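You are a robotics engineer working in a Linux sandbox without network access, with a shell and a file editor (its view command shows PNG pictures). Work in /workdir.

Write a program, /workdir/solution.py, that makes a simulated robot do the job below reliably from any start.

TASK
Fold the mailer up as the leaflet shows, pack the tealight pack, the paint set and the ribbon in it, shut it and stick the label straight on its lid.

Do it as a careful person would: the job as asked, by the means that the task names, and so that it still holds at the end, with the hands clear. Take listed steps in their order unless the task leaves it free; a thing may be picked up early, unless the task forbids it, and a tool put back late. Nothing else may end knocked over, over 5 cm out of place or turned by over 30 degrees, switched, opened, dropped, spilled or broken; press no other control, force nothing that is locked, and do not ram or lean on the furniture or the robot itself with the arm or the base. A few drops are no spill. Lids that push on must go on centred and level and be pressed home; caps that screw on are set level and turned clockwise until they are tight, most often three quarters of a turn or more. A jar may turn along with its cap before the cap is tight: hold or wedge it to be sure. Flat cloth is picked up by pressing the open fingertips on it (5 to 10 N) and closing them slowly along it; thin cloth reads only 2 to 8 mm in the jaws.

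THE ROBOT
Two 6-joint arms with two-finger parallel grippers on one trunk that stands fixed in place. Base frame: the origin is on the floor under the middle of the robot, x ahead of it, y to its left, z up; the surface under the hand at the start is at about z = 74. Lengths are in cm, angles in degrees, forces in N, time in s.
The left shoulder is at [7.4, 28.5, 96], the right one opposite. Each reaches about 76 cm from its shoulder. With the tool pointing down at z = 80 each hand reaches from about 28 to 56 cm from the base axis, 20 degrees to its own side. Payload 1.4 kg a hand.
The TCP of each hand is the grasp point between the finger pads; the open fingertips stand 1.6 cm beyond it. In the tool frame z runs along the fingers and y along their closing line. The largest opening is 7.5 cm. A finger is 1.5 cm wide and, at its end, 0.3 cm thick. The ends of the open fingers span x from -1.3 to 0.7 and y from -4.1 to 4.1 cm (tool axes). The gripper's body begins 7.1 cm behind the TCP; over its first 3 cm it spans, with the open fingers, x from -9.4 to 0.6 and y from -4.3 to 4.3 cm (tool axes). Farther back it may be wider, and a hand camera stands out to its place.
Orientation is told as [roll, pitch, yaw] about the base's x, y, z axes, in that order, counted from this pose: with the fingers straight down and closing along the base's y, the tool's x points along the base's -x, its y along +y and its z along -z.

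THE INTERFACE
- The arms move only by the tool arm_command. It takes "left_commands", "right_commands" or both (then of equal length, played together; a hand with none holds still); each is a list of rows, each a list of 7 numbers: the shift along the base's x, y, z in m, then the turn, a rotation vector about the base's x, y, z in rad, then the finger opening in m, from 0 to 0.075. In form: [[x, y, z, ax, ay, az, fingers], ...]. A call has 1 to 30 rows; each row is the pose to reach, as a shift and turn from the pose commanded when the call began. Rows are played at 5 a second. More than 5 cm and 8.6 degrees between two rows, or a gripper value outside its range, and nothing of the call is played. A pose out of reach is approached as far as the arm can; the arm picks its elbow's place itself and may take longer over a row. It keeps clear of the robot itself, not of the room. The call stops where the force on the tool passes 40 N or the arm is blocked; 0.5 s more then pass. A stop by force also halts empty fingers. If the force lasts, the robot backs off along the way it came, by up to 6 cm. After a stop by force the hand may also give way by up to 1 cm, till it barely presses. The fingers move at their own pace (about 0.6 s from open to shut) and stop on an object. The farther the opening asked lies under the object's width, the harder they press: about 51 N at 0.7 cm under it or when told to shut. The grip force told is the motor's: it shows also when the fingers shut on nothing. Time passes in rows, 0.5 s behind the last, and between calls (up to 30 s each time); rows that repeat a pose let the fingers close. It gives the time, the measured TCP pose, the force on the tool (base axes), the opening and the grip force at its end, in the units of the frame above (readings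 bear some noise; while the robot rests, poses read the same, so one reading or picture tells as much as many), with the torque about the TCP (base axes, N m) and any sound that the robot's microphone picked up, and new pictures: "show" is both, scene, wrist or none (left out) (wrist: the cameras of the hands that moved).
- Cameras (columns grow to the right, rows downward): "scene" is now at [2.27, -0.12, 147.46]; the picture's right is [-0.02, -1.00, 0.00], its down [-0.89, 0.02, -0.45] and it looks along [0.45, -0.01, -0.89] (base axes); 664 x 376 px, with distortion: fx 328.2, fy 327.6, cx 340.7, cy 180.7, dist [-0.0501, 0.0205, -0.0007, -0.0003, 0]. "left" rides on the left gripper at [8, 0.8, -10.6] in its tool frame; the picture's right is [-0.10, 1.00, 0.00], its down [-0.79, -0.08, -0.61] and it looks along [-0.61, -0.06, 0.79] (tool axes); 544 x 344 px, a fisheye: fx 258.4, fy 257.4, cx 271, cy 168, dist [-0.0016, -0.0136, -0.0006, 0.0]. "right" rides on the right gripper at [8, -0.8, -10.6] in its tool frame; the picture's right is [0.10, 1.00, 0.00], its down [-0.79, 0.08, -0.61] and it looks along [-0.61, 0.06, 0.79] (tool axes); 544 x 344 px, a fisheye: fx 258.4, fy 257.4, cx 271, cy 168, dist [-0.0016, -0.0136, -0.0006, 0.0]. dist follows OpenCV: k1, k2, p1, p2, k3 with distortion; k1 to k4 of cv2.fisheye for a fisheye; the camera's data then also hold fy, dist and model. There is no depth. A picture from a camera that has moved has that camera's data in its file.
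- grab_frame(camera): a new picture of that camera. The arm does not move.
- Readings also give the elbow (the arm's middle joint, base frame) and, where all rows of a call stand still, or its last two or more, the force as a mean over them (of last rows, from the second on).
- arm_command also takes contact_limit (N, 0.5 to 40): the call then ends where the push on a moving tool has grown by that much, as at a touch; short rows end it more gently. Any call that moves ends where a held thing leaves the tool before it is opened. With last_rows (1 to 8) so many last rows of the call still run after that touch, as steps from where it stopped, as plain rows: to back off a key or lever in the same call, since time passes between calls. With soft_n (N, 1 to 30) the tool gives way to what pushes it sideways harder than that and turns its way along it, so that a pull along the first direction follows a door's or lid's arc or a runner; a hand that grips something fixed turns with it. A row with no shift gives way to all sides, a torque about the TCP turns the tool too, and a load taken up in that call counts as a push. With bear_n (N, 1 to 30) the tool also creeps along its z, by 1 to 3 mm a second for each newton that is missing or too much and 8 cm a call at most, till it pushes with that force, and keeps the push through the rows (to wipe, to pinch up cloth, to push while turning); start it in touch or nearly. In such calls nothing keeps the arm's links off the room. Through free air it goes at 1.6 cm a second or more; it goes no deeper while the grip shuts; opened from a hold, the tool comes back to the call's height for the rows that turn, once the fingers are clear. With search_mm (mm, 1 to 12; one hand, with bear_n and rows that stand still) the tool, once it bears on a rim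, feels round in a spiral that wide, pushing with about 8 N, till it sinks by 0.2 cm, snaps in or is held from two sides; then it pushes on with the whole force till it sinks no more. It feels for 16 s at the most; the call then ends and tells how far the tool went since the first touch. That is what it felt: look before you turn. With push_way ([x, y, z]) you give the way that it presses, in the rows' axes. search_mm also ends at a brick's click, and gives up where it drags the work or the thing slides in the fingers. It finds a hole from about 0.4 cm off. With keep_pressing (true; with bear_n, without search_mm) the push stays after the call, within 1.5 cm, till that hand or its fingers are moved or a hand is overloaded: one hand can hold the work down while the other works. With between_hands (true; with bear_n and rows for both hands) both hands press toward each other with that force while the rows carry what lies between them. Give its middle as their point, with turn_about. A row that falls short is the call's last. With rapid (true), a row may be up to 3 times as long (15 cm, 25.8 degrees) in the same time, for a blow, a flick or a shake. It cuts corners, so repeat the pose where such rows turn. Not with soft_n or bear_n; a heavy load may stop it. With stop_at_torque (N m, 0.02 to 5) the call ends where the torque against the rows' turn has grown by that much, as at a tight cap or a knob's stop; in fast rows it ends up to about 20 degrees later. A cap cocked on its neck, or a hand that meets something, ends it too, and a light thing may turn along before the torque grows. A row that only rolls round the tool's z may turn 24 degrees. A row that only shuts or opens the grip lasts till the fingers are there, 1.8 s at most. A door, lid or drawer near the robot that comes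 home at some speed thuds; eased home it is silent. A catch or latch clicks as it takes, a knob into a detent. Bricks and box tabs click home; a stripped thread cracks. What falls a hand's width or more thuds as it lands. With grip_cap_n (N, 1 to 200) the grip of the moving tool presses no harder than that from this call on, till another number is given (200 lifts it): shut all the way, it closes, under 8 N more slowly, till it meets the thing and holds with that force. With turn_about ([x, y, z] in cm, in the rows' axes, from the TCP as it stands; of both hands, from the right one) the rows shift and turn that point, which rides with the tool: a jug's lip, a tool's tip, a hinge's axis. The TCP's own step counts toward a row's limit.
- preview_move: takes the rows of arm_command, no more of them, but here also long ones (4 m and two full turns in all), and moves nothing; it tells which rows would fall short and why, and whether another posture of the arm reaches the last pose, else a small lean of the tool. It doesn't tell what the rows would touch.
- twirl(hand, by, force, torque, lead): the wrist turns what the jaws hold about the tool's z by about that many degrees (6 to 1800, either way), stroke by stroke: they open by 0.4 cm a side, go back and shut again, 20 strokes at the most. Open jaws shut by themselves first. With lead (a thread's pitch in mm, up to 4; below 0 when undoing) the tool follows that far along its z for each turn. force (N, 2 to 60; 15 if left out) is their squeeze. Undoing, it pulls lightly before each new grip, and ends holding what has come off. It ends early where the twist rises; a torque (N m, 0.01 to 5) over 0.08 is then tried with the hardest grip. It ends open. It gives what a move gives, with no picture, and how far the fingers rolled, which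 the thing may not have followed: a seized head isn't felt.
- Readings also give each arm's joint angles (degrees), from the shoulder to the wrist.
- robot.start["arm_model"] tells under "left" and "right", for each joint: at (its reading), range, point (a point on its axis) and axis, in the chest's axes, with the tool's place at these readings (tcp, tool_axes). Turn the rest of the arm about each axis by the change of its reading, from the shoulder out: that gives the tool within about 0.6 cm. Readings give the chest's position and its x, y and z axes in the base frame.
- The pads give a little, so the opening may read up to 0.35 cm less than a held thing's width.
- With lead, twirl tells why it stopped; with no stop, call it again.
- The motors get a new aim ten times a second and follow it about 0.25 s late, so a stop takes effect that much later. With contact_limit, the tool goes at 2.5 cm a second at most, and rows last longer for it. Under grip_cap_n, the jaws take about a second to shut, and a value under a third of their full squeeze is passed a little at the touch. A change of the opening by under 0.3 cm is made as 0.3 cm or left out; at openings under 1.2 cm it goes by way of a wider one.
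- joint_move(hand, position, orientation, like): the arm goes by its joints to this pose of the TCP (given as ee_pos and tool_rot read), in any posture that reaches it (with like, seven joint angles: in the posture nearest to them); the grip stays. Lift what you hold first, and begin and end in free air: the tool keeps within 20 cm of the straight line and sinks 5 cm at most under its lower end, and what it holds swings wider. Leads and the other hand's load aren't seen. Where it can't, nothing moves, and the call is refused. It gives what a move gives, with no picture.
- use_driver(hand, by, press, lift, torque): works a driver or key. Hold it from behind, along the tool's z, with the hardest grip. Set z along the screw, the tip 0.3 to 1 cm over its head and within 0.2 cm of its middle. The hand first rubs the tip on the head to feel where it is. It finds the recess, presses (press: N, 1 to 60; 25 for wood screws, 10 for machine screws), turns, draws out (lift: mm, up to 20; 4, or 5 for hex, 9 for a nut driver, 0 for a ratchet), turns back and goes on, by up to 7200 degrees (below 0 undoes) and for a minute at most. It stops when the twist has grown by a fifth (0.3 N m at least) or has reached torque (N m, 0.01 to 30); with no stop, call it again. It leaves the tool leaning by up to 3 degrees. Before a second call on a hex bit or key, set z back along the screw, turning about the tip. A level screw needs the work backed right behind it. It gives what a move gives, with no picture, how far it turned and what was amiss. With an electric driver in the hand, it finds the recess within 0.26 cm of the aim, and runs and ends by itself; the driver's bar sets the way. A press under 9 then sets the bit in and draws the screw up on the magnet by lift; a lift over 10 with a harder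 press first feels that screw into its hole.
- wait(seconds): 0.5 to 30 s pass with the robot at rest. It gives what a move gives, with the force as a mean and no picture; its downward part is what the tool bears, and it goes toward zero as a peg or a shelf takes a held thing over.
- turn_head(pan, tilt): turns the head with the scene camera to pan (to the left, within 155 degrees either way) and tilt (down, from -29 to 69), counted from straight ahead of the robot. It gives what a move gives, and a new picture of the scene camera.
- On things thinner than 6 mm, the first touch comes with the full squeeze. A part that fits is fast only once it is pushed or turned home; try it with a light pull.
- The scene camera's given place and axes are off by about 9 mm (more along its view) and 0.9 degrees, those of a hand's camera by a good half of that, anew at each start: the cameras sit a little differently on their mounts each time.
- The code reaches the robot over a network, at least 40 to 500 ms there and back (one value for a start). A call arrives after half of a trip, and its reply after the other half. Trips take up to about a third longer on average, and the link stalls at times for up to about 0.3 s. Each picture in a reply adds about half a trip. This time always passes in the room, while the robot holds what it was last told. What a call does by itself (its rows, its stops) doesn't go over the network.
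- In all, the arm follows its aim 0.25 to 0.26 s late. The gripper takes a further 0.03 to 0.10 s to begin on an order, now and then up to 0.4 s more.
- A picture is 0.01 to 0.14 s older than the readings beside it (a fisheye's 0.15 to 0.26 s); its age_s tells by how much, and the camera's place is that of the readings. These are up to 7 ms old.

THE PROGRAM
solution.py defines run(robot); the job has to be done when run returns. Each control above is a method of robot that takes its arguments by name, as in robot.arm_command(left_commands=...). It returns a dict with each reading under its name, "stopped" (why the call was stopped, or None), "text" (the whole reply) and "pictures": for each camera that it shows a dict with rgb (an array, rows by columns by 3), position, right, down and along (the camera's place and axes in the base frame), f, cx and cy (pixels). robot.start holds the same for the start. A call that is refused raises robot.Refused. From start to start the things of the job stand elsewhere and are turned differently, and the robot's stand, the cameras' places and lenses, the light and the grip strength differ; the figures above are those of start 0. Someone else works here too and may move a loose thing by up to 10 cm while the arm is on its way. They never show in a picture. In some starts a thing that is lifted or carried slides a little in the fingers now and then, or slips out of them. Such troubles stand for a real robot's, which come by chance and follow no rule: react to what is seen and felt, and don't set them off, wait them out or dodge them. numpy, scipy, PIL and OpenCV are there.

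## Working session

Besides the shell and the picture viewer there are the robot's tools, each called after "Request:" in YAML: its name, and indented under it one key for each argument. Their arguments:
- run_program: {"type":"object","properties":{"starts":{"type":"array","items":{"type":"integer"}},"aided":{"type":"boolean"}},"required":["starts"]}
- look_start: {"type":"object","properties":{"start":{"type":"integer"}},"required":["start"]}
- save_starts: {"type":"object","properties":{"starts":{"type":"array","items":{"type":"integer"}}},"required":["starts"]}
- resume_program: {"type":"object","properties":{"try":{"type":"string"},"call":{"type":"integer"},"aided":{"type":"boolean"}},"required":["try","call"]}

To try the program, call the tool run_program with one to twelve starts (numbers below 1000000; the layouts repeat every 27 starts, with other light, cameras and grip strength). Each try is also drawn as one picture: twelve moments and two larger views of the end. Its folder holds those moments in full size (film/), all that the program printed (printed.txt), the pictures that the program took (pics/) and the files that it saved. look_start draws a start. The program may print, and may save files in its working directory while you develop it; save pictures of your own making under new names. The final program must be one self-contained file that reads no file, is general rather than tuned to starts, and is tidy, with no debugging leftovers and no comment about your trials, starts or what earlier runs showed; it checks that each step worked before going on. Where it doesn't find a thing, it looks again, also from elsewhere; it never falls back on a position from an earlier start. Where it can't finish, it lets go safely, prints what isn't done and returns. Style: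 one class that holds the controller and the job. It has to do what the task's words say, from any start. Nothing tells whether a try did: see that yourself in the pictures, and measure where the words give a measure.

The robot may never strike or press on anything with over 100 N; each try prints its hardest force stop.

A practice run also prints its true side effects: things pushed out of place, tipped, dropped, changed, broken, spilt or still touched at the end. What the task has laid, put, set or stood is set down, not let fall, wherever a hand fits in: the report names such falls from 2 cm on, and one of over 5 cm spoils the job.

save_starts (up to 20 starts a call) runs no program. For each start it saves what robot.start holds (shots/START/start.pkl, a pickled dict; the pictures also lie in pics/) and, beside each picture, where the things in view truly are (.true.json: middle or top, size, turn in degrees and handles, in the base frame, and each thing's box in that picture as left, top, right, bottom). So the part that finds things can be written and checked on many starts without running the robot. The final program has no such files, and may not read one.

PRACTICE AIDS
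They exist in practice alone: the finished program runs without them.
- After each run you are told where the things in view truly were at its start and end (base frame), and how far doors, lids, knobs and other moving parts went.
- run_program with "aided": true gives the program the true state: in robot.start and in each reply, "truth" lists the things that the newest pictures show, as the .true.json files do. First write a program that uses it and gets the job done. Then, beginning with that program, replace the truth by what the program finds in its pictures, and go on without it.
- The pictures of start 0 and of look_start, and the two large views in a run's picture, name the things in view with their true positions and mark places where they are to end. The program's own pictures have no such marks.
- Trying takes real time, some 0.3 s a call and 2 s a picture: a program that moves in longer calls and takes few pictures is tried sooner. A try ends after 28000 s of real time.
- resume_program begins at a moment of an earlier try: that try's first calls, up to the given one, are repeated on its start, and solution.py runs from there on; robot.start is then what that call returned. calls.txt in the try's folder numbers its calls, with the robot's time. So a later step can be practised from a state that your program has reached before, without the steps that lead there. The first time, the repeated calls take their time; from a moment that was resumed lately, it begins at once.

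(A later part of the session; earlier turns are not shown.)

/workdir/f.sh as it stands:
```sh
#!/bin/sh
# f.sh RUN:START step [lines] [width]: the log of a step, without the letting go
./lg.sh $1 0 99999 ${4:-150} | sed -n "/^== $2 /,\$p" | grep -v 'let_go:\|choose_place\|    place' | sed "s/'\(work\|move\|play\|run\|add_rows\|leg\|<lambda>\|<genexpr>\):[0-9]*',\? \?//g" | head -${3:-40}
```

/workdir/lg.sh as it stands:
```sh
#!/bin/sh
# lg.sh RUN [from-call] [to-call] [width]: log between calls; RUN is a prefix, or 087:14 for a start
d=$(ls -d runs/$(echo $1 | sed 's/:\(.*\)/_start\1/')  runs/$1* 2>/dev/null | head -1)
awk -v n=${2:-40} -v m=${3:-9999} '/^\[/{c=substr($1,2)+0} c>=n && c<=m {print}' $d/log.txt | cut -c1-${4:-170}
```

```bash
cd /workdir && ./f.sh 122:139 back 28 190; echo; ./f.sh 122:143 back 28 190; echo; ./f.sh 122:140 back 28 190
```

```text
== back call 172 t=193 cpu=13 [38.36  2.74 -2.01] F=87 rfe=93
[175] hold_front:1091   | d[-0.0,-0.0,-0] L[-5.8,6.0,3.3]F[0,-1,8]g0.2/58
[177] fold_back:1135  F=80 | d[0.3,0.2,1] L[-6.0,5.8,3.4]F[0,-1,-1]g0.2/58
[180] fold_back:1138  F=75 lo=2 lt=3 li=2 | d[0.5,2.2,3] tilt11 L[-6.0,8.0,6.4]F[-1,0,1]g0.2/58 R[17.8,-17.0,8.7]F[-1,0,1]g0.0/45
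[182] fold_back:1139  L=2 B=3 | d[0.5,2.2,3] tilt11 R[20.9,-6.0,4.7]F[-3,0,1]g0.0/45
[184] fold_back:1140  F=85 L=0 lt=1 B=0 | d[0.8,0.5,2] L[-5.7,6.2,3.4]F[-1,3,13]g0.2/58 R[21.0,-6.0,4.8]F[-1,-1,0]g0.0/45
[186] fold_back:1142  F=90 | d[0.8,0.5,2] L[-5.4,6.3,3.4]F[1,2,15]g0.2/58 R[2.8,-6.1,8.8]F[1,0,0]g0.0/45
[188] fold_back:1143  F=55 | d[0.7,0.4,2] L[-7.3,6.1,3.0]F[-2,4,9]g0.2/58 R[-1.3,-6.3,2.4]F[1,0,1]g0.0/44
[190] fold_back:1146  rfe=64 | d[0.6,0.3,1] R[-2.9,-7.8,0.4]F[2,-1,5]g0.0/45
[192] fold_back:1151   | d[0.6,0.3,1] R[-2.9,-7.8,0.4]F[2,-1,5]g0.0/44
[194] fold_back:1152  F=89 | d[0.7,0.1,2] R[10.3,-15.8,12.2]F[0,0,0]g0.0/44 L[-5.2,6.0,3.5]F[-1,1,12]g0.2/58
    fit 2 moved [0.63 0.08 1.51] err [-0.04  0.03 -0.15] {'lid': -14, 'left_back_ear': -33, 'right_back_ear': -24} 192 44
== rbe call 195 t=224 cpu=14 [39.2   2.9   0.56] F=89 rfe=64
    fit 2 moved [ 0.   -0.    0.04] err [-0.04  0.03 -0.12] {} 193 45
[198] hold_front:1091  F=86 | d[0.0,-0.0,0] L[-5.9,6.0,3.5]F[0,0,10]g0.2/58
[200] fold_back_ear:1198   | d[0.0,-0.0,0] R[7.7,-20.0,13.7]F[0,0,0]g0.0/45
    fit 2 moved [ 0.02 -0.05 -0.05] err [-0.02 -0.02 -0.17] {'lid': -14} 150 48
[203] fold_back_ear:1199  rfe=74 | d[0.0,0.0,0] R[1.2,-10.7,2.3]F[1,-1,-1]g0.0/44
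[207] fold_back_ear:1201   | d[0.0,0.0,0] R[5.5,-13.9,2.9]F[0,-1,0]g0.0/45
[209] fold_back_ear:1202   | d[0.0,0.0,0] R[5.4,-5.5,3.8]F[-1,0,1]g0.0/44
[211] fold_back_ear:1203   | d[0.0,0.0,0] R[-0.7,-16.0,9.8]F[0,1,0]g0.0/45
    fit 2 moved [-0.05  1.72 -0.29] err [-0.08  1.7  -0.47] {'lid': -14} 104 85
    fit 12 moved [-0.04  1.73 -0.31] err [-0.06  1.71 -0.48] {'lid': -14} 104 85
TROUBLE ['fold_flap:1163', 'locate:600'] RuntimeError("the mailer doesn't look as it should")
    relocated [40.52  2.83 -0.77] {'right_back_ear': -22, 'lid': -12}
[233] hold_front:1077   | d[-0.1,-0.1,-0] L[-8.7,5.9,13.0]F[1,0,0]g3.0/0
    fit 2 moved [-0.01 -0.1  -0.03] err [ 0.06 -0.05  0.2 ] {} 95 51
    fit 12 moved [-0.01 -0.07 -0.06] err [ 0.06 -0.02  0.17] {} 96 51

== back call 210 t=232 cpu=14 [37.51 -1.13  0.13] rfe=93 F=86
[213] hold_front:1091   | d[0.1,0.1,-0] L[-5.8,6.1,3.4]F[1,0,9]g0.2/56
[215] fold_back:1135  F=80 | d[0.1,0.0,0] L[-6.1,5.9,3.4]F[0,0,2]g0.2/57
[218] fold_back:1138  F=76 lo=2 lt=2 B=3 | d[0.1,2.6,3] tilt9 L[-6.2,8.5,6.2]F[0,0,0]g0.2/57 R[18.1,-17.0,9.5]F[-1,1,0]g0.0/40
[220] fold_back:1139  L=2 | d[0.1,2.6,3] tilt9 R[21.1,-6.0,5.5]F[-1,1,0]g0.0/40
[222] fold_back:1140  F=84 B=0 | d[0.5,0.8,2] L[-5.9,6.7,3.6]F[0,4,15]g0.2/56 R[21.2,-5.9,5.6]F[-1,0,0]g0.0/39
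[224] fold_back:1142  F=90 | d[0.5,0.8,2] L[-5.6,6.7,3.6]F[0,2,14]g0.2/57 R[3.4,-6.1,9.1]F[2,-2,0]g0.0/39
[226] fold_back:1143  F=55 | d[0.6,0.4,1] L[-7.4,6.2,3.0]F[-2,4,8]g0.2/57 R[-1.3,-6.1,2.3]F[2,1,0]g0.0/39
[228] fold_back:1146   | d[0.6,0.4,1] R[-1.4,-6.6,1.5]F[2,0,3]g0.0/40
[230] fold_back:1151   | d[0.6,0.4,1] R[-1.4,-6.6,1.5]F[3,1,3]g0.0/39
[232] fold_back:1152  F=88 | d[0.7,0.4,1] R[10.5,-15.5,12.8]F[0,0,0]g0.0/39 L[-5.4,6.3,3.7]F[-1,1,12]g0.2/57
    fit 2 moved [0.59 0.24 1.66] err [-0.11 -0.13  0.64] {'lid': -14, 'left_back_ear': -33, 'right_back_ear': -24} 165 45
== rbe call 233 t=262 cpu=15 [38.12 -0.96  2.29] rfe=92 F=88
    fit 2 moved [ 0.01 -0.   -0.07] err [-0.1  -0.14  0.58] {} 166 46
[236] hold_front:1091  F=86 | d[0.0,0.1,-1] L[-5.9,6.2,3.7]F[1,0,13]g0.2/57
[238] fold_back_ear:1198   | d[0.0,0.1,-1] R[7.9,-20.1,13.8]F[-1,1,-1]g0.0/40
    fit 2 moved [-0.02 -0.   -0.1 ] err [-0.02 -0.14  0.47] {'lid': -14} 132 46
[241] fold_back_ear:1199   | d[0.0,0.1,-0] R[1.8,-10.4,2.7]F[1,0,0]g0.0/39
[245] fold_back_ear:1201   | d[0.0,0.1,-0] R[5.8,-13.9,3.6]F[-1,-1,0]g0.0/39
[247] fold_back_ear:1202  L=0 | d[0.0,0.0,-0] R[5.8,-5.1,4.5]F[0,-1,0]g0.0/40
[249] fold_back_ear:1203   | d[0.0,0.0,-0] R[-0.1,-15.8,10.5]F[1,0,0]g0.0/39
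    fit 2 moved [-0.04  0.04 -0.05] err [-0.06 -0.    0.43] {'lid': -14} 108 73
    fit 12 moved [-0.02  0.07 -0.08] err [-0.04  0.03  0.39] {'lid': -14} 106 76
TROUBLE ['fold_flap:1163', 'locate:600'] RuntimeError("the mailer doesn't look as it should")
    relocated [39.15 -1.07  0.67] {'right_back_ear': -21, 'lid': -15}
[271] hold_front:1077   | d[0.1,-0.1,-0] L[-9.2,6.0,12.6]F[1,-1,0]g3.0/0
    fit 2 moved [ 0.03 -0.08  0.1 ] err [-0.05 -0.02  0.27] {} 73 44
    fit 12 moved [ 0.03 -0.1   0.16] err [-0.06 -0.05  0.34] {} 72 44

== back call 150 t=171 cpu=12 [39.02 -0.95 -0.67] rfe=93 F=87
[153] hold_front:1091   | d[0.0,0.1,-0] L[-6.0,6.0,3.3]F[1,-2,9]g0.2/60
[155] fold_back:1135  F=80 | d[0.0,-0.0,0] L[-6.2,5.7,3.4]F[0,0,1]g0.2/60
[158] fold_back:1138  lo=3 lt=14 li=6 | d[0.3,1.5,1] tilt23 L[-5.9,8.1,7.0]F[-1,0,6]g0.2/60 R[18.1,-16.9,9.2]F[-1,0,1]g0.0/45
[160] fold_back:1139   | d[0.3,1.5,1] tilt23 R[21.0,-5.9,5.1]F[-2,0,0]g0.0/46
[162] fold_back:1140  rw=27 F=92 L=7 lt=1 li=1 B=12 | d[0.0,1.5,3] tilt6 L[-6.4,7.0,3.2]F[-1,6,14]g0.2/60 R[21.1,-5.9,4.6]F[-1,-1,0]g0.0/46
[164] fold_back:1142  rw=18 lo=1 L=-2 B=95 | d[-0.2,1.4,2] L[-6.2,7.1,3.2]F[0,3,15]g0.2/60 R[5.5,-7.0,8.8]F[5,-4,0]g0.0/46
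[166] fold_back:1143  rbe=-7 F=56 B=140 | d[-0.2,1.5,2] L[-7.9,7.1,2.9]F[-10,6,20]g0.2/60 R[1.4,-6.9,4.3]F[3,-7,9]g0.0/46
[168] fold_back:1146  rbe=-18 L=-9 B=145 | d[-0.1,1.5,2] R[0.9,-7.1,3.7]F[5,-7,16]g0.0/46
[170] fold_back:1146  rbe=-29 L=-14 B=149 | d[-0.1,1.5,2] R[0.4,-7.3,3.1]F[7,-5,22]g0.0/45
[172] fold_back:1146  rbe=-40 rw=11 L=-18 B=152 | d[-0.1,1.5,2] R[0.2,-7.3,2.8]F[7,-4,26]g0.0/46
[174] fold_back:1146  rbe=-58 rw=7 L=-28 B=157 | d[-0.1,1.5,2] R[0.1,-7.4,2.2]F[7,-2,26]g0.0/46
[176] fold_back:1151  rbe=-72 L=-36 B=161 | d[-0.1,1.5,2] R[-0.0,-7.4,1.9]F[7,-4,25]g0.0/46
[178] fold_back:1152  F=90 rw=12 rbe=-39 B=94 lbe=-40 | d[0.1,0.8,1] R[10.2,-15.4,12.4]F[-1,1,1]g0.0/46 L[-5.8,6.6,3.3]F[0,2,12]g0.2/60
    fit 2 moved [0.09 0.76 0.94] err [-0.04 -0.03 -0.11] {'lid': -13, 'left_back_ear': -33, 'right_back_ear': -40} 232 2
== rbe call 179 t=207 cpu=13 [39.11 -0.2   0.57] rfe=94 lbe=-40 B=94 L=-36 F=90 rbe=-39 rw=12
[182] hold_front:1091  F=87 | d[0.0,0.0,0] L[-5.9,5.9,3.3]F[1,0,12]g0.2/60
[184] fold_back_ear:1198   | d[0.0,0.0,0] R[7.8,-20.0,13.8]F[-1,0,0]g0.0/46
    fit 2 moved [-0.    0.   -0.05] err [-0.05 -0.03 -0.15] {'lid': -13} 219 2
[187] fold_back_ear:1199  rbe=79 | d[0.0,0.0,-0] R[1.7,-10.6,2.5]F[1,-1,0]g0.0/46
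[191] fold_back_ear:1201  rbe=39 | d[0.0,0.0,-0] R[5.7,-13.6,3.5]F[0,0,1]g0.0/46
[193] fold_back_ear:1202  rbe=165 B=81 L=-15 | d[0.0,0.0,-0] R[5.0,-5.4,3.8]F[-2,-2,1]g0.0/46
[195] fold_back_ear:1203  rbe=91 | d[0.0,0.0,-0] R[-0.5,-15.8,10.1]F[1,-1,-1]g0.0/46
    fit 2 moved [ 0.01 -0.03 -0.17] err [-0.04 -0.07  0.25] {'lid': -34} 228 0
    is_bent right_back_ear True
== straight call 197 t=232 cpu=14 [39.11 -0.24  0.36] rfe=93 lbe=-40 B=81 L=-15 F=87 rbe=91 rw=12
[200] hold_front:1091   | d[0.1,0.1,-0] L[-6.0,5.9,3.3]F[0,1,10]g0.2/60
[202] straighten_back:1213  rw=-16 L=-10 T=2 B=92 | d[0.1,0.1,0] R[6.0,-8.4,11.0]F[-1,-1,-1]g0.9/0
```

```bash
cd /workdir && cat src/3_sight.py
```

```text
    # ---------------------------------------------------------------- cameras

    @staticmethod
    def project(camera, points):
        x, y, z = np.moveaxis((np.asarray(points, float) - camera.position) @ camera.axes, -1, 0)
        k = camera.dist
        if camera.fisheye:
            radius = np.hypot(x, y) + 1e-12
            angle = np.minimum(np.arctan2(radius, z), 1.6)
            t = angle * angle
            scale = angle * (1 + t * (k[0] + t * (k[1] + t * (k[2] + t * k[3])))) / radius
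            a, b = x * scale, y * scale
        else:
            a, b = x / np.maximum(z, 1e-3), y / np.maximum(z, 1e-3)
            t = np.minimum(a * a + b * b, 2.5)
            scale = 1 + t * (k[0] + t * (k[1] + t * k[4]))
            a, b = (a * scale + 2 * k[2] * a * b + k[3] * (t + 2 * a * a),
                    b * scale + k[2] * (t + 2 * b * b) + 2 * k[3] * a * b)
        return np.stack([a, b], -1) * camera.focal + camera.centre

    @staticmethod
    def shifted(camera, error):
        return SimpleNamespace(**{**vars(camera), "position": camera.position + error[:3],
                                  "axes": turn(error[3:]) @ camera.axes})

    def hand_camera(self, arm, camera, error):
        tip, rot = self.true_pose(arm, camera.q, error)
        return tip + rot @ (camera.mount[0] + error[12:15]), rot @ turn(error[15:18]) @ camera.mount[1]

    def look(self, name="scene"):
        """A new picture of that camera with the place where the camera truly is."""
        shot = self.robot.grab_frame(camera=name)["pictures"][name]
        axes = Rotation.from_matrix(np.array([shot["right"], shot["down"], shot["along"]]).T).as_matrix()
        camera = SimpleNamespace(
            rgb=shot["rgb"], position=np.array(shot["position"]), axes=axes, dist=shot["dist"],
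            fisheye=shot["model"] == "fisheye", focal=np.array([shot["f"], shot["fy"]]),
            centre=np.array([shot["cx"], shot["cy"]]))
        if name == "scene":
            return self.shifted(camera, self.scene_error)
        arm = self.arms[name]
        camera.q = self.read_joints(name)
        tcp, rot = self.fk(arm, camera.q)[:2]
        camera.mount = rot.T @ (camera.position - tcp) - TIP, rot.T @ axes
        camera.position, camera.axes = self.hand_camera(arm, camera, arm.error)
        return camera

    @staticmethod
    def sample(image, pixels):
        return map_coordinates(np.asarray(image, np.float32), [pixels[..., 1], pixels[..., 0]], order=1)

    @staticmethod
    def channels(camera):
        return np.moveaxis(cv2.GaussianBlur(camera.rgb.astype(np.float32), (0, 0), 0.7) + 4, -1, 0)

    def card_colours(self, camera):
        """Masks of the pink card and the wood, and a picture that is bright on the card."""
        red, green, blue = self.channels(camera)
        tint, lit = np.log(red * blue / green ** 2), red + green + blue > 150
        return (np.float32(lit & (tint > 0.18) & (tint < 0.9)), np.float32(lit & (tint < 0.05) & (red > 1.2 * blue)),
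                red + blue - 2 * green)

    def free_mask(self, camera):
        """The pixels that show the bare table or the card."""
        red, green, blue = self.channels(camera)
        warmth = np.log(red / blue)
        return ((warmth > np.percentile(warmth[self.card_colours(camera)[1] > 0], 70) - 0.26)
                | (red * blue > 1.08 * green ** 2) & (red > 1.15 * green))

    # ---------------------------------------------------------------- seeing the mailer

    def rims(self, angles, eye):
        """Points round each panel, on the face that is seen from eye, in the mailer's frame."""
        rims = []
        for name, rim in RIMS.items():
            points = self.folded(name, np.vstack([[*rim[0], 1], np.c_[rim, np.zeros(len(rim))]]), angles)
            normal = points[0] - points[1]
            rims.append(points[1:] + normal * np.sign((eye - points[1]) @ normal) * CARD / 2)
        return np.vstack(rims)

    @staticmethod
    def per_panel(points):
        return np.split(points, np.cumsum([len(rim) for rim in RIMS.values()])[:-1])

    def silhouette(self, pixels, shape):
        mask = np.zeros(shape[:2], np.float32)
        for polygon in self.per_panel(np.round(np.clip(pixels, -2000, 2000) * 8).astype(np.int32)):
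            cv2.fillPoly(mask, [polygon], 1, shift=3)
        return mask

    def outline(self, pixels, shape):
        """Which of the rims' pixels lie on the mailer's outline, and the way out of it at each."""
        mask = self.silhouette(pixels, shape)
        across = np.vstack([np.roll(rim, -1, 0) - np.roll(rim, 1, 0) for rim in self.per_panel(pixels)])
        across = across[:, ::-1] * [1, -1] / (np.linalg.norm(across, axis=1)[:, None] + 1e-9)
        outward = self.sample(mask, pixels - 3 * across) - self.sample(mask, pixels + 3 * across)
        index = np.nonzero((abs(outward) > 0.9) & (pixels > 5).all(1) & (pixels < np.array(shape[1::-1]) - 5).all(1))[0]
        return index, across[index] * np.sign(outward[index])[:, None]

    def fit_outline(self, camera, draw, guesses, spread):
        """Fits the numbers x for which draw(x), the rims' pixels, follow the card's edges in the picture."""
        pink, wood, bright = self.card_colours(camera)
        index, across = self.outline(draw(np.zeros(len(spread))), pink.shape)
        score = pink - wood

        def overlap(x):
            pixels = draw(x)[index]
            return sum(gap / abs(gap) * self.sample(score, pixels - gap * across).sum() for gap in (-7, -3, 3, 7))

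        x = max(guesses, key=overlap)
        for span in (12, 8, 5, 3, 3):
            pixels = draw(x)
            index, across = self.outline(pixels, pink.shape)
            lines = pixels[index, None] + np.arange(-span - 3, span + 3.01, 0.25)[:, None] * across[:, None]
            profile = self.sample(bright, lines)
            drop = (profile[:, :-6] - profile[:, 6:])[:, 9:-9]
            edge, each = drop.argmax(1) + 12, np.arange(len(lines))
            good = ((self.sample(pink, lines[each, edge - 10]) > 0.9) & (drop.max(1) > 8)
                    & (self.sample(wood, lines[each, edge + 12]) > 0.5))
            if good.sum() < 20:
                return None
            seen = lines[each, edge][good]

            def misses(more):
                return np.r_[((draw(x + more)[index[good]] - seen) * across[good]).sum(1), (x + more) / spread]

            fit = least_squares(misses, np.zeros(len(x)), loss="soft_l1", f_scale=0.5, ftol=1e-3)
            x = fit.x = x + fit.x
        fit.matched = (abs(fit.fun[:good.sum()]) < 1.2).sum()
        fit.wrong = ((self.sample(wood, pixels[index] - 4 * across) > 0.9)
                     | (self.sample(pink, pixels[index] + 4 * across) > 0.9)).sum()
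        return fit

    def fit_mailer(self, camera, loose, reach):
        """Fits the mailer's place, within reach of where it was, and the angles of the loose creases."""
        eye = self.local(camera.position)
        rims = self.rims(self.angles, eye)

        def angles(x):
            return {**self.angles, **{name: self.angles.get(name, 0) + more for name, more in zip(loose, x[3:])}}

        def draw(x):
            return self.project(camera, self.at(self.rims(angles(x), eye) if x[3:].any() else rims, self.box + x[:3]))

        shifts = np.arange(-reach, reach + 0.1, 1.0)
        fit = self.fit_outline(camera, draw, [np.r_[x, y, yaw, np.zeros(len(loose))] for x in shifts for y in shifts
                                              for yaw in np.arange(-reach, reach + 0.1, 2) * 3],
                               np.r_[5, 5, 15, [6] * len(loose)])
        if fit:
            fit.box, fit.angles = self.box + fit.x[:3], angles(fit.x)
        return fit

    def locate(self, *loose):
        """Looks where the mailer is now and how far the loose creases are bent; gives how far it had moved."""
        for reach in (2, 12):
            fit = self.fit_mailer(self.look(), loose, reach)
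            if fit and fit.matched > max(20, 2 * fit.wrong):
                self.box, self.angles = fit.box, fit.angles
                return np.linalg.norm(fit.x[:3] / [1, 1, 4])
        raise RuntimeError("the mailer doesn't look as it should")

    def relocate(self, creases):
        """Finds the mailer again when it isn't known how far these creases are bent."""
        camera = self.look()
        if self.angles.get("front", 0) > 60 and self.angles.get("right_inner", 0) < 85:
            self.angles["front"] = 60
        for name in [*creases, *creases[:-1]]:
            known, fits = self.angles, []
            for angle in (known.get(name, 0), -10, 15, 40, 65, 90):
                self.angles = {**known, name: angle}
                fits.append(self.fit_mailer(camera, [name], 4))
            best = max(filter(None, fits), key=lambda fit: fit.matched - 2 * fit.wrong, default=None)
            self.box, self.angles = (best.box, best.angles) if best else (self.box, known)

    def cut_edges(self, camera):
        """A picture that is bright on the pale, upturned edges of the card."""
        red, green, _ = self.channels(camera)
        thin = cv2.morphologyEx(np.log(green / red), cv2.MORPH_TOPHAT, np.ones((5, 5)))
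        on_card = cv2.morphologyEx(self.card_colours(camera)[0], cv2.MORPH_CLOSE, np.ones((5, 5)))
        return cv2.GaussianBlur(thin * on_card, (0, 0), 0.8)

    def is_bent(self, name):
        """Tells whether an ear or a wing stands at a right angle: by its outline or, over the card, by its cut edge."""
        camera, index = self.look(), list(RIMS).index(name)
        (pink, wood, _), edges = self.card_colours(camera), self.cut_edges(camera)

        def evidence(angle):
            points = self.rims({**self.angles, name: angle}, self.local(camera.position))
            pixels = self.project(camera, self.at(points, self.box))
            if "front" not in name:
                return (self.silhouette(pixels, pink.shape) * (pink - wood)).sum() / 1000
            upper = (abs(RIMS[name][:, 1]) > 10.4) & (self.per_panel(points)[index][:, 2] > 4)
            return self.sample(edges, self.per_panel(pixels)[index][upper]).mean()

        return max(map(evidence, range(-40, 66, 7))) < max(map(evidence, range(79, 111, 7))) + 0.008

    def lid_angle(self):
        """How far the lid is down, as the left hand's camera sees it from the side; 90 when it is shut."""
        self.stand_by("left")
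        self.locate()
        camera = self.look("left")
        red, green, blue = self.channels(camera)
        card = np.where((red * blue > 1.12 * green ** 2) & (red > 1.15 * green), 1, -1.0 * (red + green + blue > 150))

        def evidence(lid):
            rims = self.rims({**self.angles, "lid": lid, "tuck": 79 if lid < 65 else 105}, self.local(camera.position))
            return (self.silhouette(self.project(camera, self.at(rims, self.box)), card.shape) * card).sum()

        self.angles["lid"] = max(range(-15, 91, 5), key=lambda lid: evidence(lid) + 120 * (lid == 90))
        return self.angles["lid"]

    def plan_view(self, camera, image, height, size=0.5):
        """The image as seen from above on a level at this height over the table, and each cell's x and y."""
        x, y = np.meshgrid(np.arange(-10, 110, size), np.arange(-75, 75, size), indexing="ij")
        return self.sample(image, self.project(camera, np.stack([x, y, np.full_like(x, TABLE + height)], -1))), x, y

    def find_blank(self, camera):
        plan, x, y = self.plan_view(camera, self.card_colours(camera)[0], CARD)
        best = 0.75, None
        for yaw in range(-180, 180, 3):
            shape = self.silhouette((FLAT @ turn([0, 0, yaw])[:2, :2].T * 2 + 64)[:, ::-1], (129, 129))
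            _, score, _, (column, row) = cv2.minMaxLoc(cv2.matchTemplate(plan, shape, cv2.TM_CCOEFF_NORMED))
            if score > best[0]:
                best = score, np.array([x[row + 64, 0], y[0, column + 64], yaw])
        return best[1]

    # ---------------------------------------------------------------- seeing the other things

    def thing_mask(self, camera, name):
        """The pixels in that thing's colour; of the tealight pack, only the orange parts stand out."""
        red, green, blue = self.channels(camera)
        if name == "tealight pack":
            return np.uint8((blue < 0.55 * green) & (red > 1.15 * green) & (red < 1.9 * green))
        light = np.median(green[self.card_colours(camera)[1] > 0])
        mask = np.uint8({"paint set": (green > 1.1 * red) & (green > 1.04 * blue) & (green > 25),
                         "ribbon": (red > 1.75 * green) & (red > 50),
                         "label": (blue > 0.8 * red) & (green > 0.87 * red) & (green > 0.85 * light)}[name])
        mask = cv2.morphologyEx(mask, cv2.MORPH_CLOSE, np.ones((3, 3)))
        for contour in cv2.findContours(mask, cv2.RETR_EXTERNAL, cv2.CHAIN_APPROX_NONE)[0]:
            cv2.fillPoly(mask, [cv2.convexHull(contour) if name == "ribbon" else contour], 1)
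        return mask

    @staticmethod
    def corners(name, margin=0.0):
        """That thing's lower and upper ring of corners about its middle."""
        ring = np.array([[1, 1], [-1, 1], [-1, -1], [1, -1]])
        if name == "ribbon":
            ring = np.array([[cos(angle), sin(angle)] for angle in range(0, 360, 15)])
        return np.array([np.c_[ring, np.full(len(ring), z)] for z in (-1, 1)]) * (np.array(SIZES[name]) / 2 + margin)

    def fit_thing(self, camera, name, mask, centre, rot, ways, guesses=()):
        """Shifts and turns a thing by amounts of the given ways till it covers the mask; a full match scores 1."""
        axes = facing((centre - camera.position) / np.linalg.norm(centre - camera.position), rot @ [0.6, 0.7, 0.1])
        depth, cells = (centre - camera.position) @ axes[:, 2], np.moveaxis(np.mgrid[-100:100, -100:100], 0, -1) / 10
        seen = self.sample(mask, self.project(camera, centre + cells[..., ::-1] @ axes[:, :2].T))
        rings = np.array([self.corners(name), self.corners(name, 0.7)])

        def pose(amounts):
            return centre + amounts @ ways[:, :3], turn(amounts @ ways[:, 3:]) @ rot

        def mismatch(amounts):
            middle, spin = pose(amounts)
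            points = (rings @ spin.T + middle - camera.position) @ axes
            thing, around = np.int32((points[..., :2] / points[..., 2:] * depth * 10 + 100) * 16)
            drawn = np.zeros(seen.shape, np.float32)
            cv2.fillConvexPoly(drawn, cv2.convexHull(np.vstack(around)), -1, shift=4)
            cv2.fillConvexPoly(drawn, cv2.convexHull(np.vstack(thing)), 1, shift=4)
            if name == "tealight pack":
                cv2.fillConvexPoly(drawn, thing[1], -1, shift=4)
            return 1e-3 * amounts @ amounts - (drawn * seen).sum() / max((drawn > 0).sum(), 1)

        amounts = min([np.zeros(len(ways)), *guesses], key=mismatch)
        for size in (1, 0.4):
            simplex = amounts + np.vstack([np.zeros(len(ways)), np.eye(len(ways)) * size])
            fit = minimize(mismatch, amounts, method="Nelder-Mead", options=dict(initial_simplex=simplex, xatol=0.03))
            amounts = fit.x
        return SimpleNamespace(centre=pose(amounts)[0], rot=pose(amounts)[1], score=-fit.fun)

    def fit_tealight_top(self, camera, height):
        """Patches of the tealight pack's size that are paler or darker than all round them; a full match scores 1."""
        red, _, blue = self.channels(camera)
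        size, fits = np.array(SIZES["tealight pack"]), []
        plan, x, y = self.plan_view(camera, np.log(blue ** 3 / red ** 2), height + size[2] / 2, 0.2)
        plan = cv2.GaussianBlur(cv2.morphologyEx(plan, cv2.MORPH_CLOSE, np.ones((3, 3))), (0, 0), 1)
        for level in np.arange(2.4, 5.6, 0.025):
            for contour in cv2.findContours(np.uint8(plan > level), cv2.RETR_LIST, cv2.CHAIN_APPROX_SIMPLE)[0]:
                if 500 < cv2.contourArea(contour) < 1100:
                    (column, row), sides, angle = cv2.minAreaRect(contour)
                    scale = (np.sort(sides)[::-1] + 1) / 5 / size[:2]
                    hull, area = (cv2.contourArea(part) / np.prod(sides) for part in (cv2.convexHull(contour), contour))
                    fits.append(SimpleNamespace(
                        centre=np.array([x[0, 0] + row / 5, y[0, 0] + column / 5, TABLE + height]),
                        rot=turn([0, 0, 90 * (sides[0] > sides[1]) - angle]),
                        score=np.minimum(scale, 1 / scale).prod() * hull * area ** 0.5))
        return fits

    def plausible(self, camera, name, fit):
        """The tealight pack has a pale, printed top or an orange bottom; a label off the lid has a dark feeder."""
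        red, green, blue = self.channels(camera)
        grid = np.mgrid[-3:3.1:0.25, -1.5:1.6:0.25, 1:2].reshape(3, -1).T * [1, 1, SIZES[name][2] / 2]
        top, behind = (self.project(camera, points + fit.centre) for points in (grid @ fit.rot.T, grid / 2 + [6, 0, 0]))
        dark, light = np.percentile(self.sample(green, top), [3, 70])
        if name == "tealight pack":
            return (np.median(self.sample(blue / red, top)) > 0.74 and dark < 0.88 * light
                    or self.sample(self.thing_mask(camera, name) * (red > 1.33 * green), top).mean() > 0.95)
        return (name != "label" or self.in_tray(fit.centre)
                or self.sample((green < 0.65 * light) & (blue > 0.85 * red) & (green > 12), behind).mean() > 0.6)

    def find_thing(self, camera, name, level):
        """The best match for a thing that lies flat about this high over the table, or None."""
        def possible(centre):
            return 18 < centre[0] < 82 and abs(centre[1]) < 68 and self.in_tray(centre) == (level == LID_TOP)

        mask, height = self.thing_mask(camera, name), level + SIZES[name][2] / 2
        plan, x, y = self.plan_view(camera, mask, height)
        _, _, blobs, middles = cv2.connectedComponentsWithStats(np.uint8(plan > 0.3))
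        ways = np.diag([1.5, 1.5, 0, 0, 0, 40])[[0, 1, 5]]
        steps, yaws = np.arange(-3, 3.1, 0.5), [0] if name == "ribbon" else np.arange(-90, 90, 18) / 40
        guesses = [np.array([a, b, yaw]) for a in steps for b in steps for yaw in yaws]
        fits = self.fit_tealight_top(camera, height) if name == "tealight pack" else []
        for area, (column, row) in zip(blobs[1:, 4] / 4, middles[1:]):
            centre = np.array([x[0, 0] + row / 2, y[0, 0] + column / 2, TABLE + height])
            if 2 < area < 90 and possible(centre):
                fits.append(self.fit_thing(camera, name, mask, centre, np.eye(3), ways, guesses))
        found = next((fit for fit in sorted(fits, key=lambda fit: -fit.score) if fit.score > LEAST_MATCH[name]
                      and possible(fit.centre) and self.plausible(camera, name, fit)), None)
        if not found:
            return None
        around = self.project(camera, self.corners(name, 1)[0] @ found.rot.T + found.centre + UP)
        if level == BOARD and self.sample(self.free_mask(camera), around).mean() > 0.7:
            return self.find_thing(camera, name, 0)
        found.yaw = (atan(found.rot[1, 0], found.rot[0, 0]) + 90) % 180 - 90
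        return found

    def radial(self, hand, point, **more):
        """The waypoint at this point with the tool leaning toward that hand's shoulder as little as reach allows."""
        away = point - self.arms[hand].points[0]
        goals = [waypoint(point, rpy(0, -back, atan(away[1], away[0])), **more) for back in range(5, 61, 5)]
        return next((goal for goal in goals if self.margin(hand, goal) > 1), None)

    def seek(self, hand, name, level, neighbours=()):
        """Gets a hand's camera right over a thing: where the scene camera sees it or its neighbours, else all round."""
        self.park(hand)
        scene = self.look()
        spots = [found.centre[:2] for found in (self.find_thing(scene, each, level) for each in (name, *neighbours))
                 if found]
        spots += list(np.array([(45, 26), (62, 28), (60, 48), (42, 50), (34, 36), (52, 38)]) * [1, SIDE[hand]])
        for spot in spots:
            for _ in range(3):
                away = spot - self.arms[hand].points[0, :2]
                goal = self.radial(hand, np.r_[spot - 6 * away / np.linalg.norm(away), TABLE + level + 10], grip=7.5,
                                   free=True)
                if not goal:
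                    break
                self.move(step=3.5, rest=2, **{hand: goal})
                found = self.find_thing(self.look(hand), name, level)
                if not found:
                    break
                if np.linalg.norm(found.centre[:2] - spot) < 3:
                    return found
                spot = found.centre[:2]
        raise RuntimeError(f"the {name} was not found")

    def in_tray(self, point):
        return (abs(self.local(point)[:2]) < [6.5, 10]).all()

    def choose_place(self, needs, best, swivel=0, shoulder=6):
        """The place for the mailer nearest to the best one for the arms where the points in needs are clear.

        From y = shoulder on to the left, it has to stand farther out and turned to the right by swivel for each cm.
        """
        self.park(*HANDS)
        self.locate()
        camera = self.look()
        rims = self.project(camera, self.at(self.rims(self.angles, 100 * UP), self.box))
        free, x, y = self.plan_view(camera, self.free_mask(camera) + self.silhouette(rims, camera.rgb.shape), 0)
        free = cv2.morphologyEx(np.uint8(free > 0.5), cv2.MORPH_CLOSE, np.ones((3, 3)))
        room = (cv2.distanceTransform(free, cv2.DIST_L2, 5) - cv2.distanceTransform(1 - free, cv2.DIST_L2, 5)) / 2

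        def pose(ahead, left):
            return np.array([ahead, left, best[2]]) + max(left - shoulder, 0) * np.array([0.35, 0, -swivel])

        def cost(spot):
            points = self.at(np.c_[needs, np.zeros(len(needs))], pose(*spot))
            clear = self.sample(room, (points[:, 1::-1] - [y[0, 0], x[0, 0]]) * 2).min()
            return 8 * max(0, 1.5 - clear) + np.linalg.norm((spot - best[:2]) * [2, 1])

        return pose(*min(np.mgrid[38:43.1:0.5, -12:16.1:0.5].reshape(2, -1).T, key=cost))

    # ---------------------------------------------------------------- calibration

    def camera_from_blank(self, camera):
        """Where the camera is if the flat blank lies at self.box, with the weight of that estimate, or None."""
        rims, shifts = self.at(self.rims({}, 100 * UP), self.box), np.arange(-4.2, 4.3, 0.6)
        fit = self.fit_outline(camera, lambda error: self.project(self.shifted(camera, error), rims),
                               [np.array([x, y, 0, 0, 0, yaw]) for x in shifts for y in shifts for yaw in (-4, 0, 4)],
                               np.full(6, 20))
        if not fit or fit.matched < max(55, 3 * fit.wrong):
            return None
        spread = 2.0 * np.linalg.inv(fit.jac.T @ fit.jac) + np.diag([0.06] * 3 + [0.15] * 3) ** 2
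        return self.shifted(camera, fit.x), np.linalg.cholesky(np.linalg.inv(spread)).T

    def find_fingertips(self, cameras):
        """Pixels of the open fingers' tips, which stand dark in every picture of a hand's camera."""
        image = cv2.GaussianBlur(np.median([c.rgb.max(2) for c in cameras], 0).astype(np.float32), (0, 0), 0.6)
        mounted = SimpleNamespace(**{**vars(cameras[0]), "position": cameras[0].mount[0] + TIP,
                                     "axes": cameras[0].mount[1]})
        found = []
        for left, top in self.project(mounted, TIP_CORNERS).astype(int) - 28:
            window = image[top:top + 70, left:left + 56]
            labels = cv2.connectedComponents((window < np.percentile(window, 12) + 45).astype(np.uint8))[1]
            rows, columns = np.nonzero(labels == np.bincount(labels[-1])[1:].argmax() + 1)
            point = np.array([columns[rows <= rows.min() + 1].mean(), rows.min()])
            line = point + np.arange(-4, 4.01, 0.1)[:, None] * [0, 1]
            profile = self.sample(window, line)
            point = line[np.argmax(profile < (profile[:10].mean() + profile[-10:].mean()) / 2)]
            line = point + [0, 1.5] + np.arange(-5, 5.01, 0.25)[:, None] * [1, 0]
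            profile = self.sample(window, line)
            weight = np.clip(min(profile[0], profile[-1]) - profile - 10, 1e-6, None)
            found.append([left + weight @ line[:, 0] / weight.sum(), top + point[1]])
        return mounted, np.array(found)

    def survey_poses(self, hand, count=8):
        """Well-reached poses, as unlike as may be, from which that hand's camera sees the blank."""
        arm, side, random = self.arms[hand], SIDE[hand], np.random.default_rng(0)
        poses, joints = [], []
        for sample in random.uniform([-30, -35, 0, -9, -10, 6], [30, 10, 100, 10, 14, 15], (3000, 6)):
            roll, pitch, yaw, u, v, height = sample
            tip, rot = self.at([u, side * v, height], self.box), rpy(roll, pitch, -side * yaw)
            sight, eye, wrist = rot @ [-0.35, 0, 0.94], tip + rot @ CAMERA, tip + rot @ [-4.4, 0, -18]
            target = self.local(eye + sight * (TABLE - eye[2]) / sight[2])
            q, margin = self.ik(arm, tip, rot)
            if (len(poses) < 60 and np.linalg.norm(target - [3, 0, 0]) < 14 and min(eye[0], wrist[0]) > 23
                    and eye[2] > TABLE + 14 and margin > 2):
                poses.append(waypoint(tip, rot, 7.5, free=True))
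                joints.append(q / [10, 15, 20, 20, 20, 30])
        chosen, joints = [0], np.array(joints)
        while len(chosen) < count:
            chosen.append(np.linalg.norm(joints[:, None] - joints[chosen], axis=2).min(1).argmax())
        return [poses[index] for index in sorted(chosen, key=lambda index: joints[index, 0])]

    def calibrate(self, scene, views):
        """Fits both arms, the cameras' mounts and the blank's place to pictures of the blank."""
        fixes = {hand: list(filter(None, map(self.camera_from_blank, views[hand]))) for hand in HANDS}
        scene_fix = self.camera_from_blank(scene)
        if scene_fix is None or min(map(len, fixes.values())) < 4:
            return False
        tips = {hand: self.find_fingertips(views[hand]) for hand in HANDS}
        spread = np.r_[0.6, 0.8, 0.8, 2, 2, 2.5, [0.5] * 3, [0.7] * 3, [0.35] * 3, [0.4] * 3, [0.1] * 3]

        def moved(camera, change):
            spin, centre = turn([0, 0, change[2]]), np.r_[self.box[:2], 0]
            return spin @ (camera.position - centre) + centre + [*change[:2], 0], spin @ camera.axes, spin

        def gap(position, axes, camera, change):
            seen, seen_axes, spin = moved(camera, change)
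            return np.r_[spin.T @ (position - seen), spin.T @ np.degrees(cv2.Rodrigues(axes @ seen_axes.T)[0].ravel())]

        def misses(x):
            out = [gap(scene.position, scene.axes, scene_fix[0], x[42:]) / ([0.8] * 3 + [0.9] * 3)]
            for hand, error in zip(HANDS, (x[:21], x[21:42])):
                out += [weight @ gap(*self.hand_camera(self.arms[hand], seen, error), seen, x[42:])
                        for seen, weight in fixes[hand]]
                mounted, pixels = tips[hand]
                out += [(self.project(self.shifted(mounted, error[12:18]), TIP_CORNERS) - pixels).ravel() / 0.5,
                        error / spread]
            return np.concatenate(out)

        fit = least_squares(misses, np.zeros(45), loss="soft_l1", f_scale=2.0, ftol=1e-4)
        self.arms["left"].error, self.arms["right"].error = fit.x[:21], fit.x[21:42]
        position, axes, _ = moved(scene_fix[0], fit.x[42:])
        self.scene_error = np.r_[position - scene.position, turn_of(axes @ scene.axes.T)]
        self.box = self.box + fit.x[42:]
        return True

    def survey(self):
        """Finds the blank and calibrates the robot on it; begins again if the blank moves meanwhile."""
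        self.park(*HANDS)
        for pan, tilt in ((0, 60), (0, 60), (0, 55), (15, 60), (-15, 60)):
            self.reply = self.robot.turn_head(pan=pan, tilt=tilt)
            scene, views = self.look(), {hand: [] for hand in HANDS}
            self.box = self.find_blank(scene)
            if self.box is None:
                continue
            for hand in HANDS:
                for goal in self.survey_poses(hand):
                    self.move(step=3.5, rest=2, **{hand: goal})
                    views[hand].append(self.look(hand))
                self.park(hand)
            first, last = self.fit_mailer(scene, (), 2), self.fit_mailer(self.look(), (), 2)
            if first and last and abs(first.box - last.box).max() < 0.4 and self.calibrate(scene, views):
                return
        raise RuntimeError("the flat mailer was not found")
```

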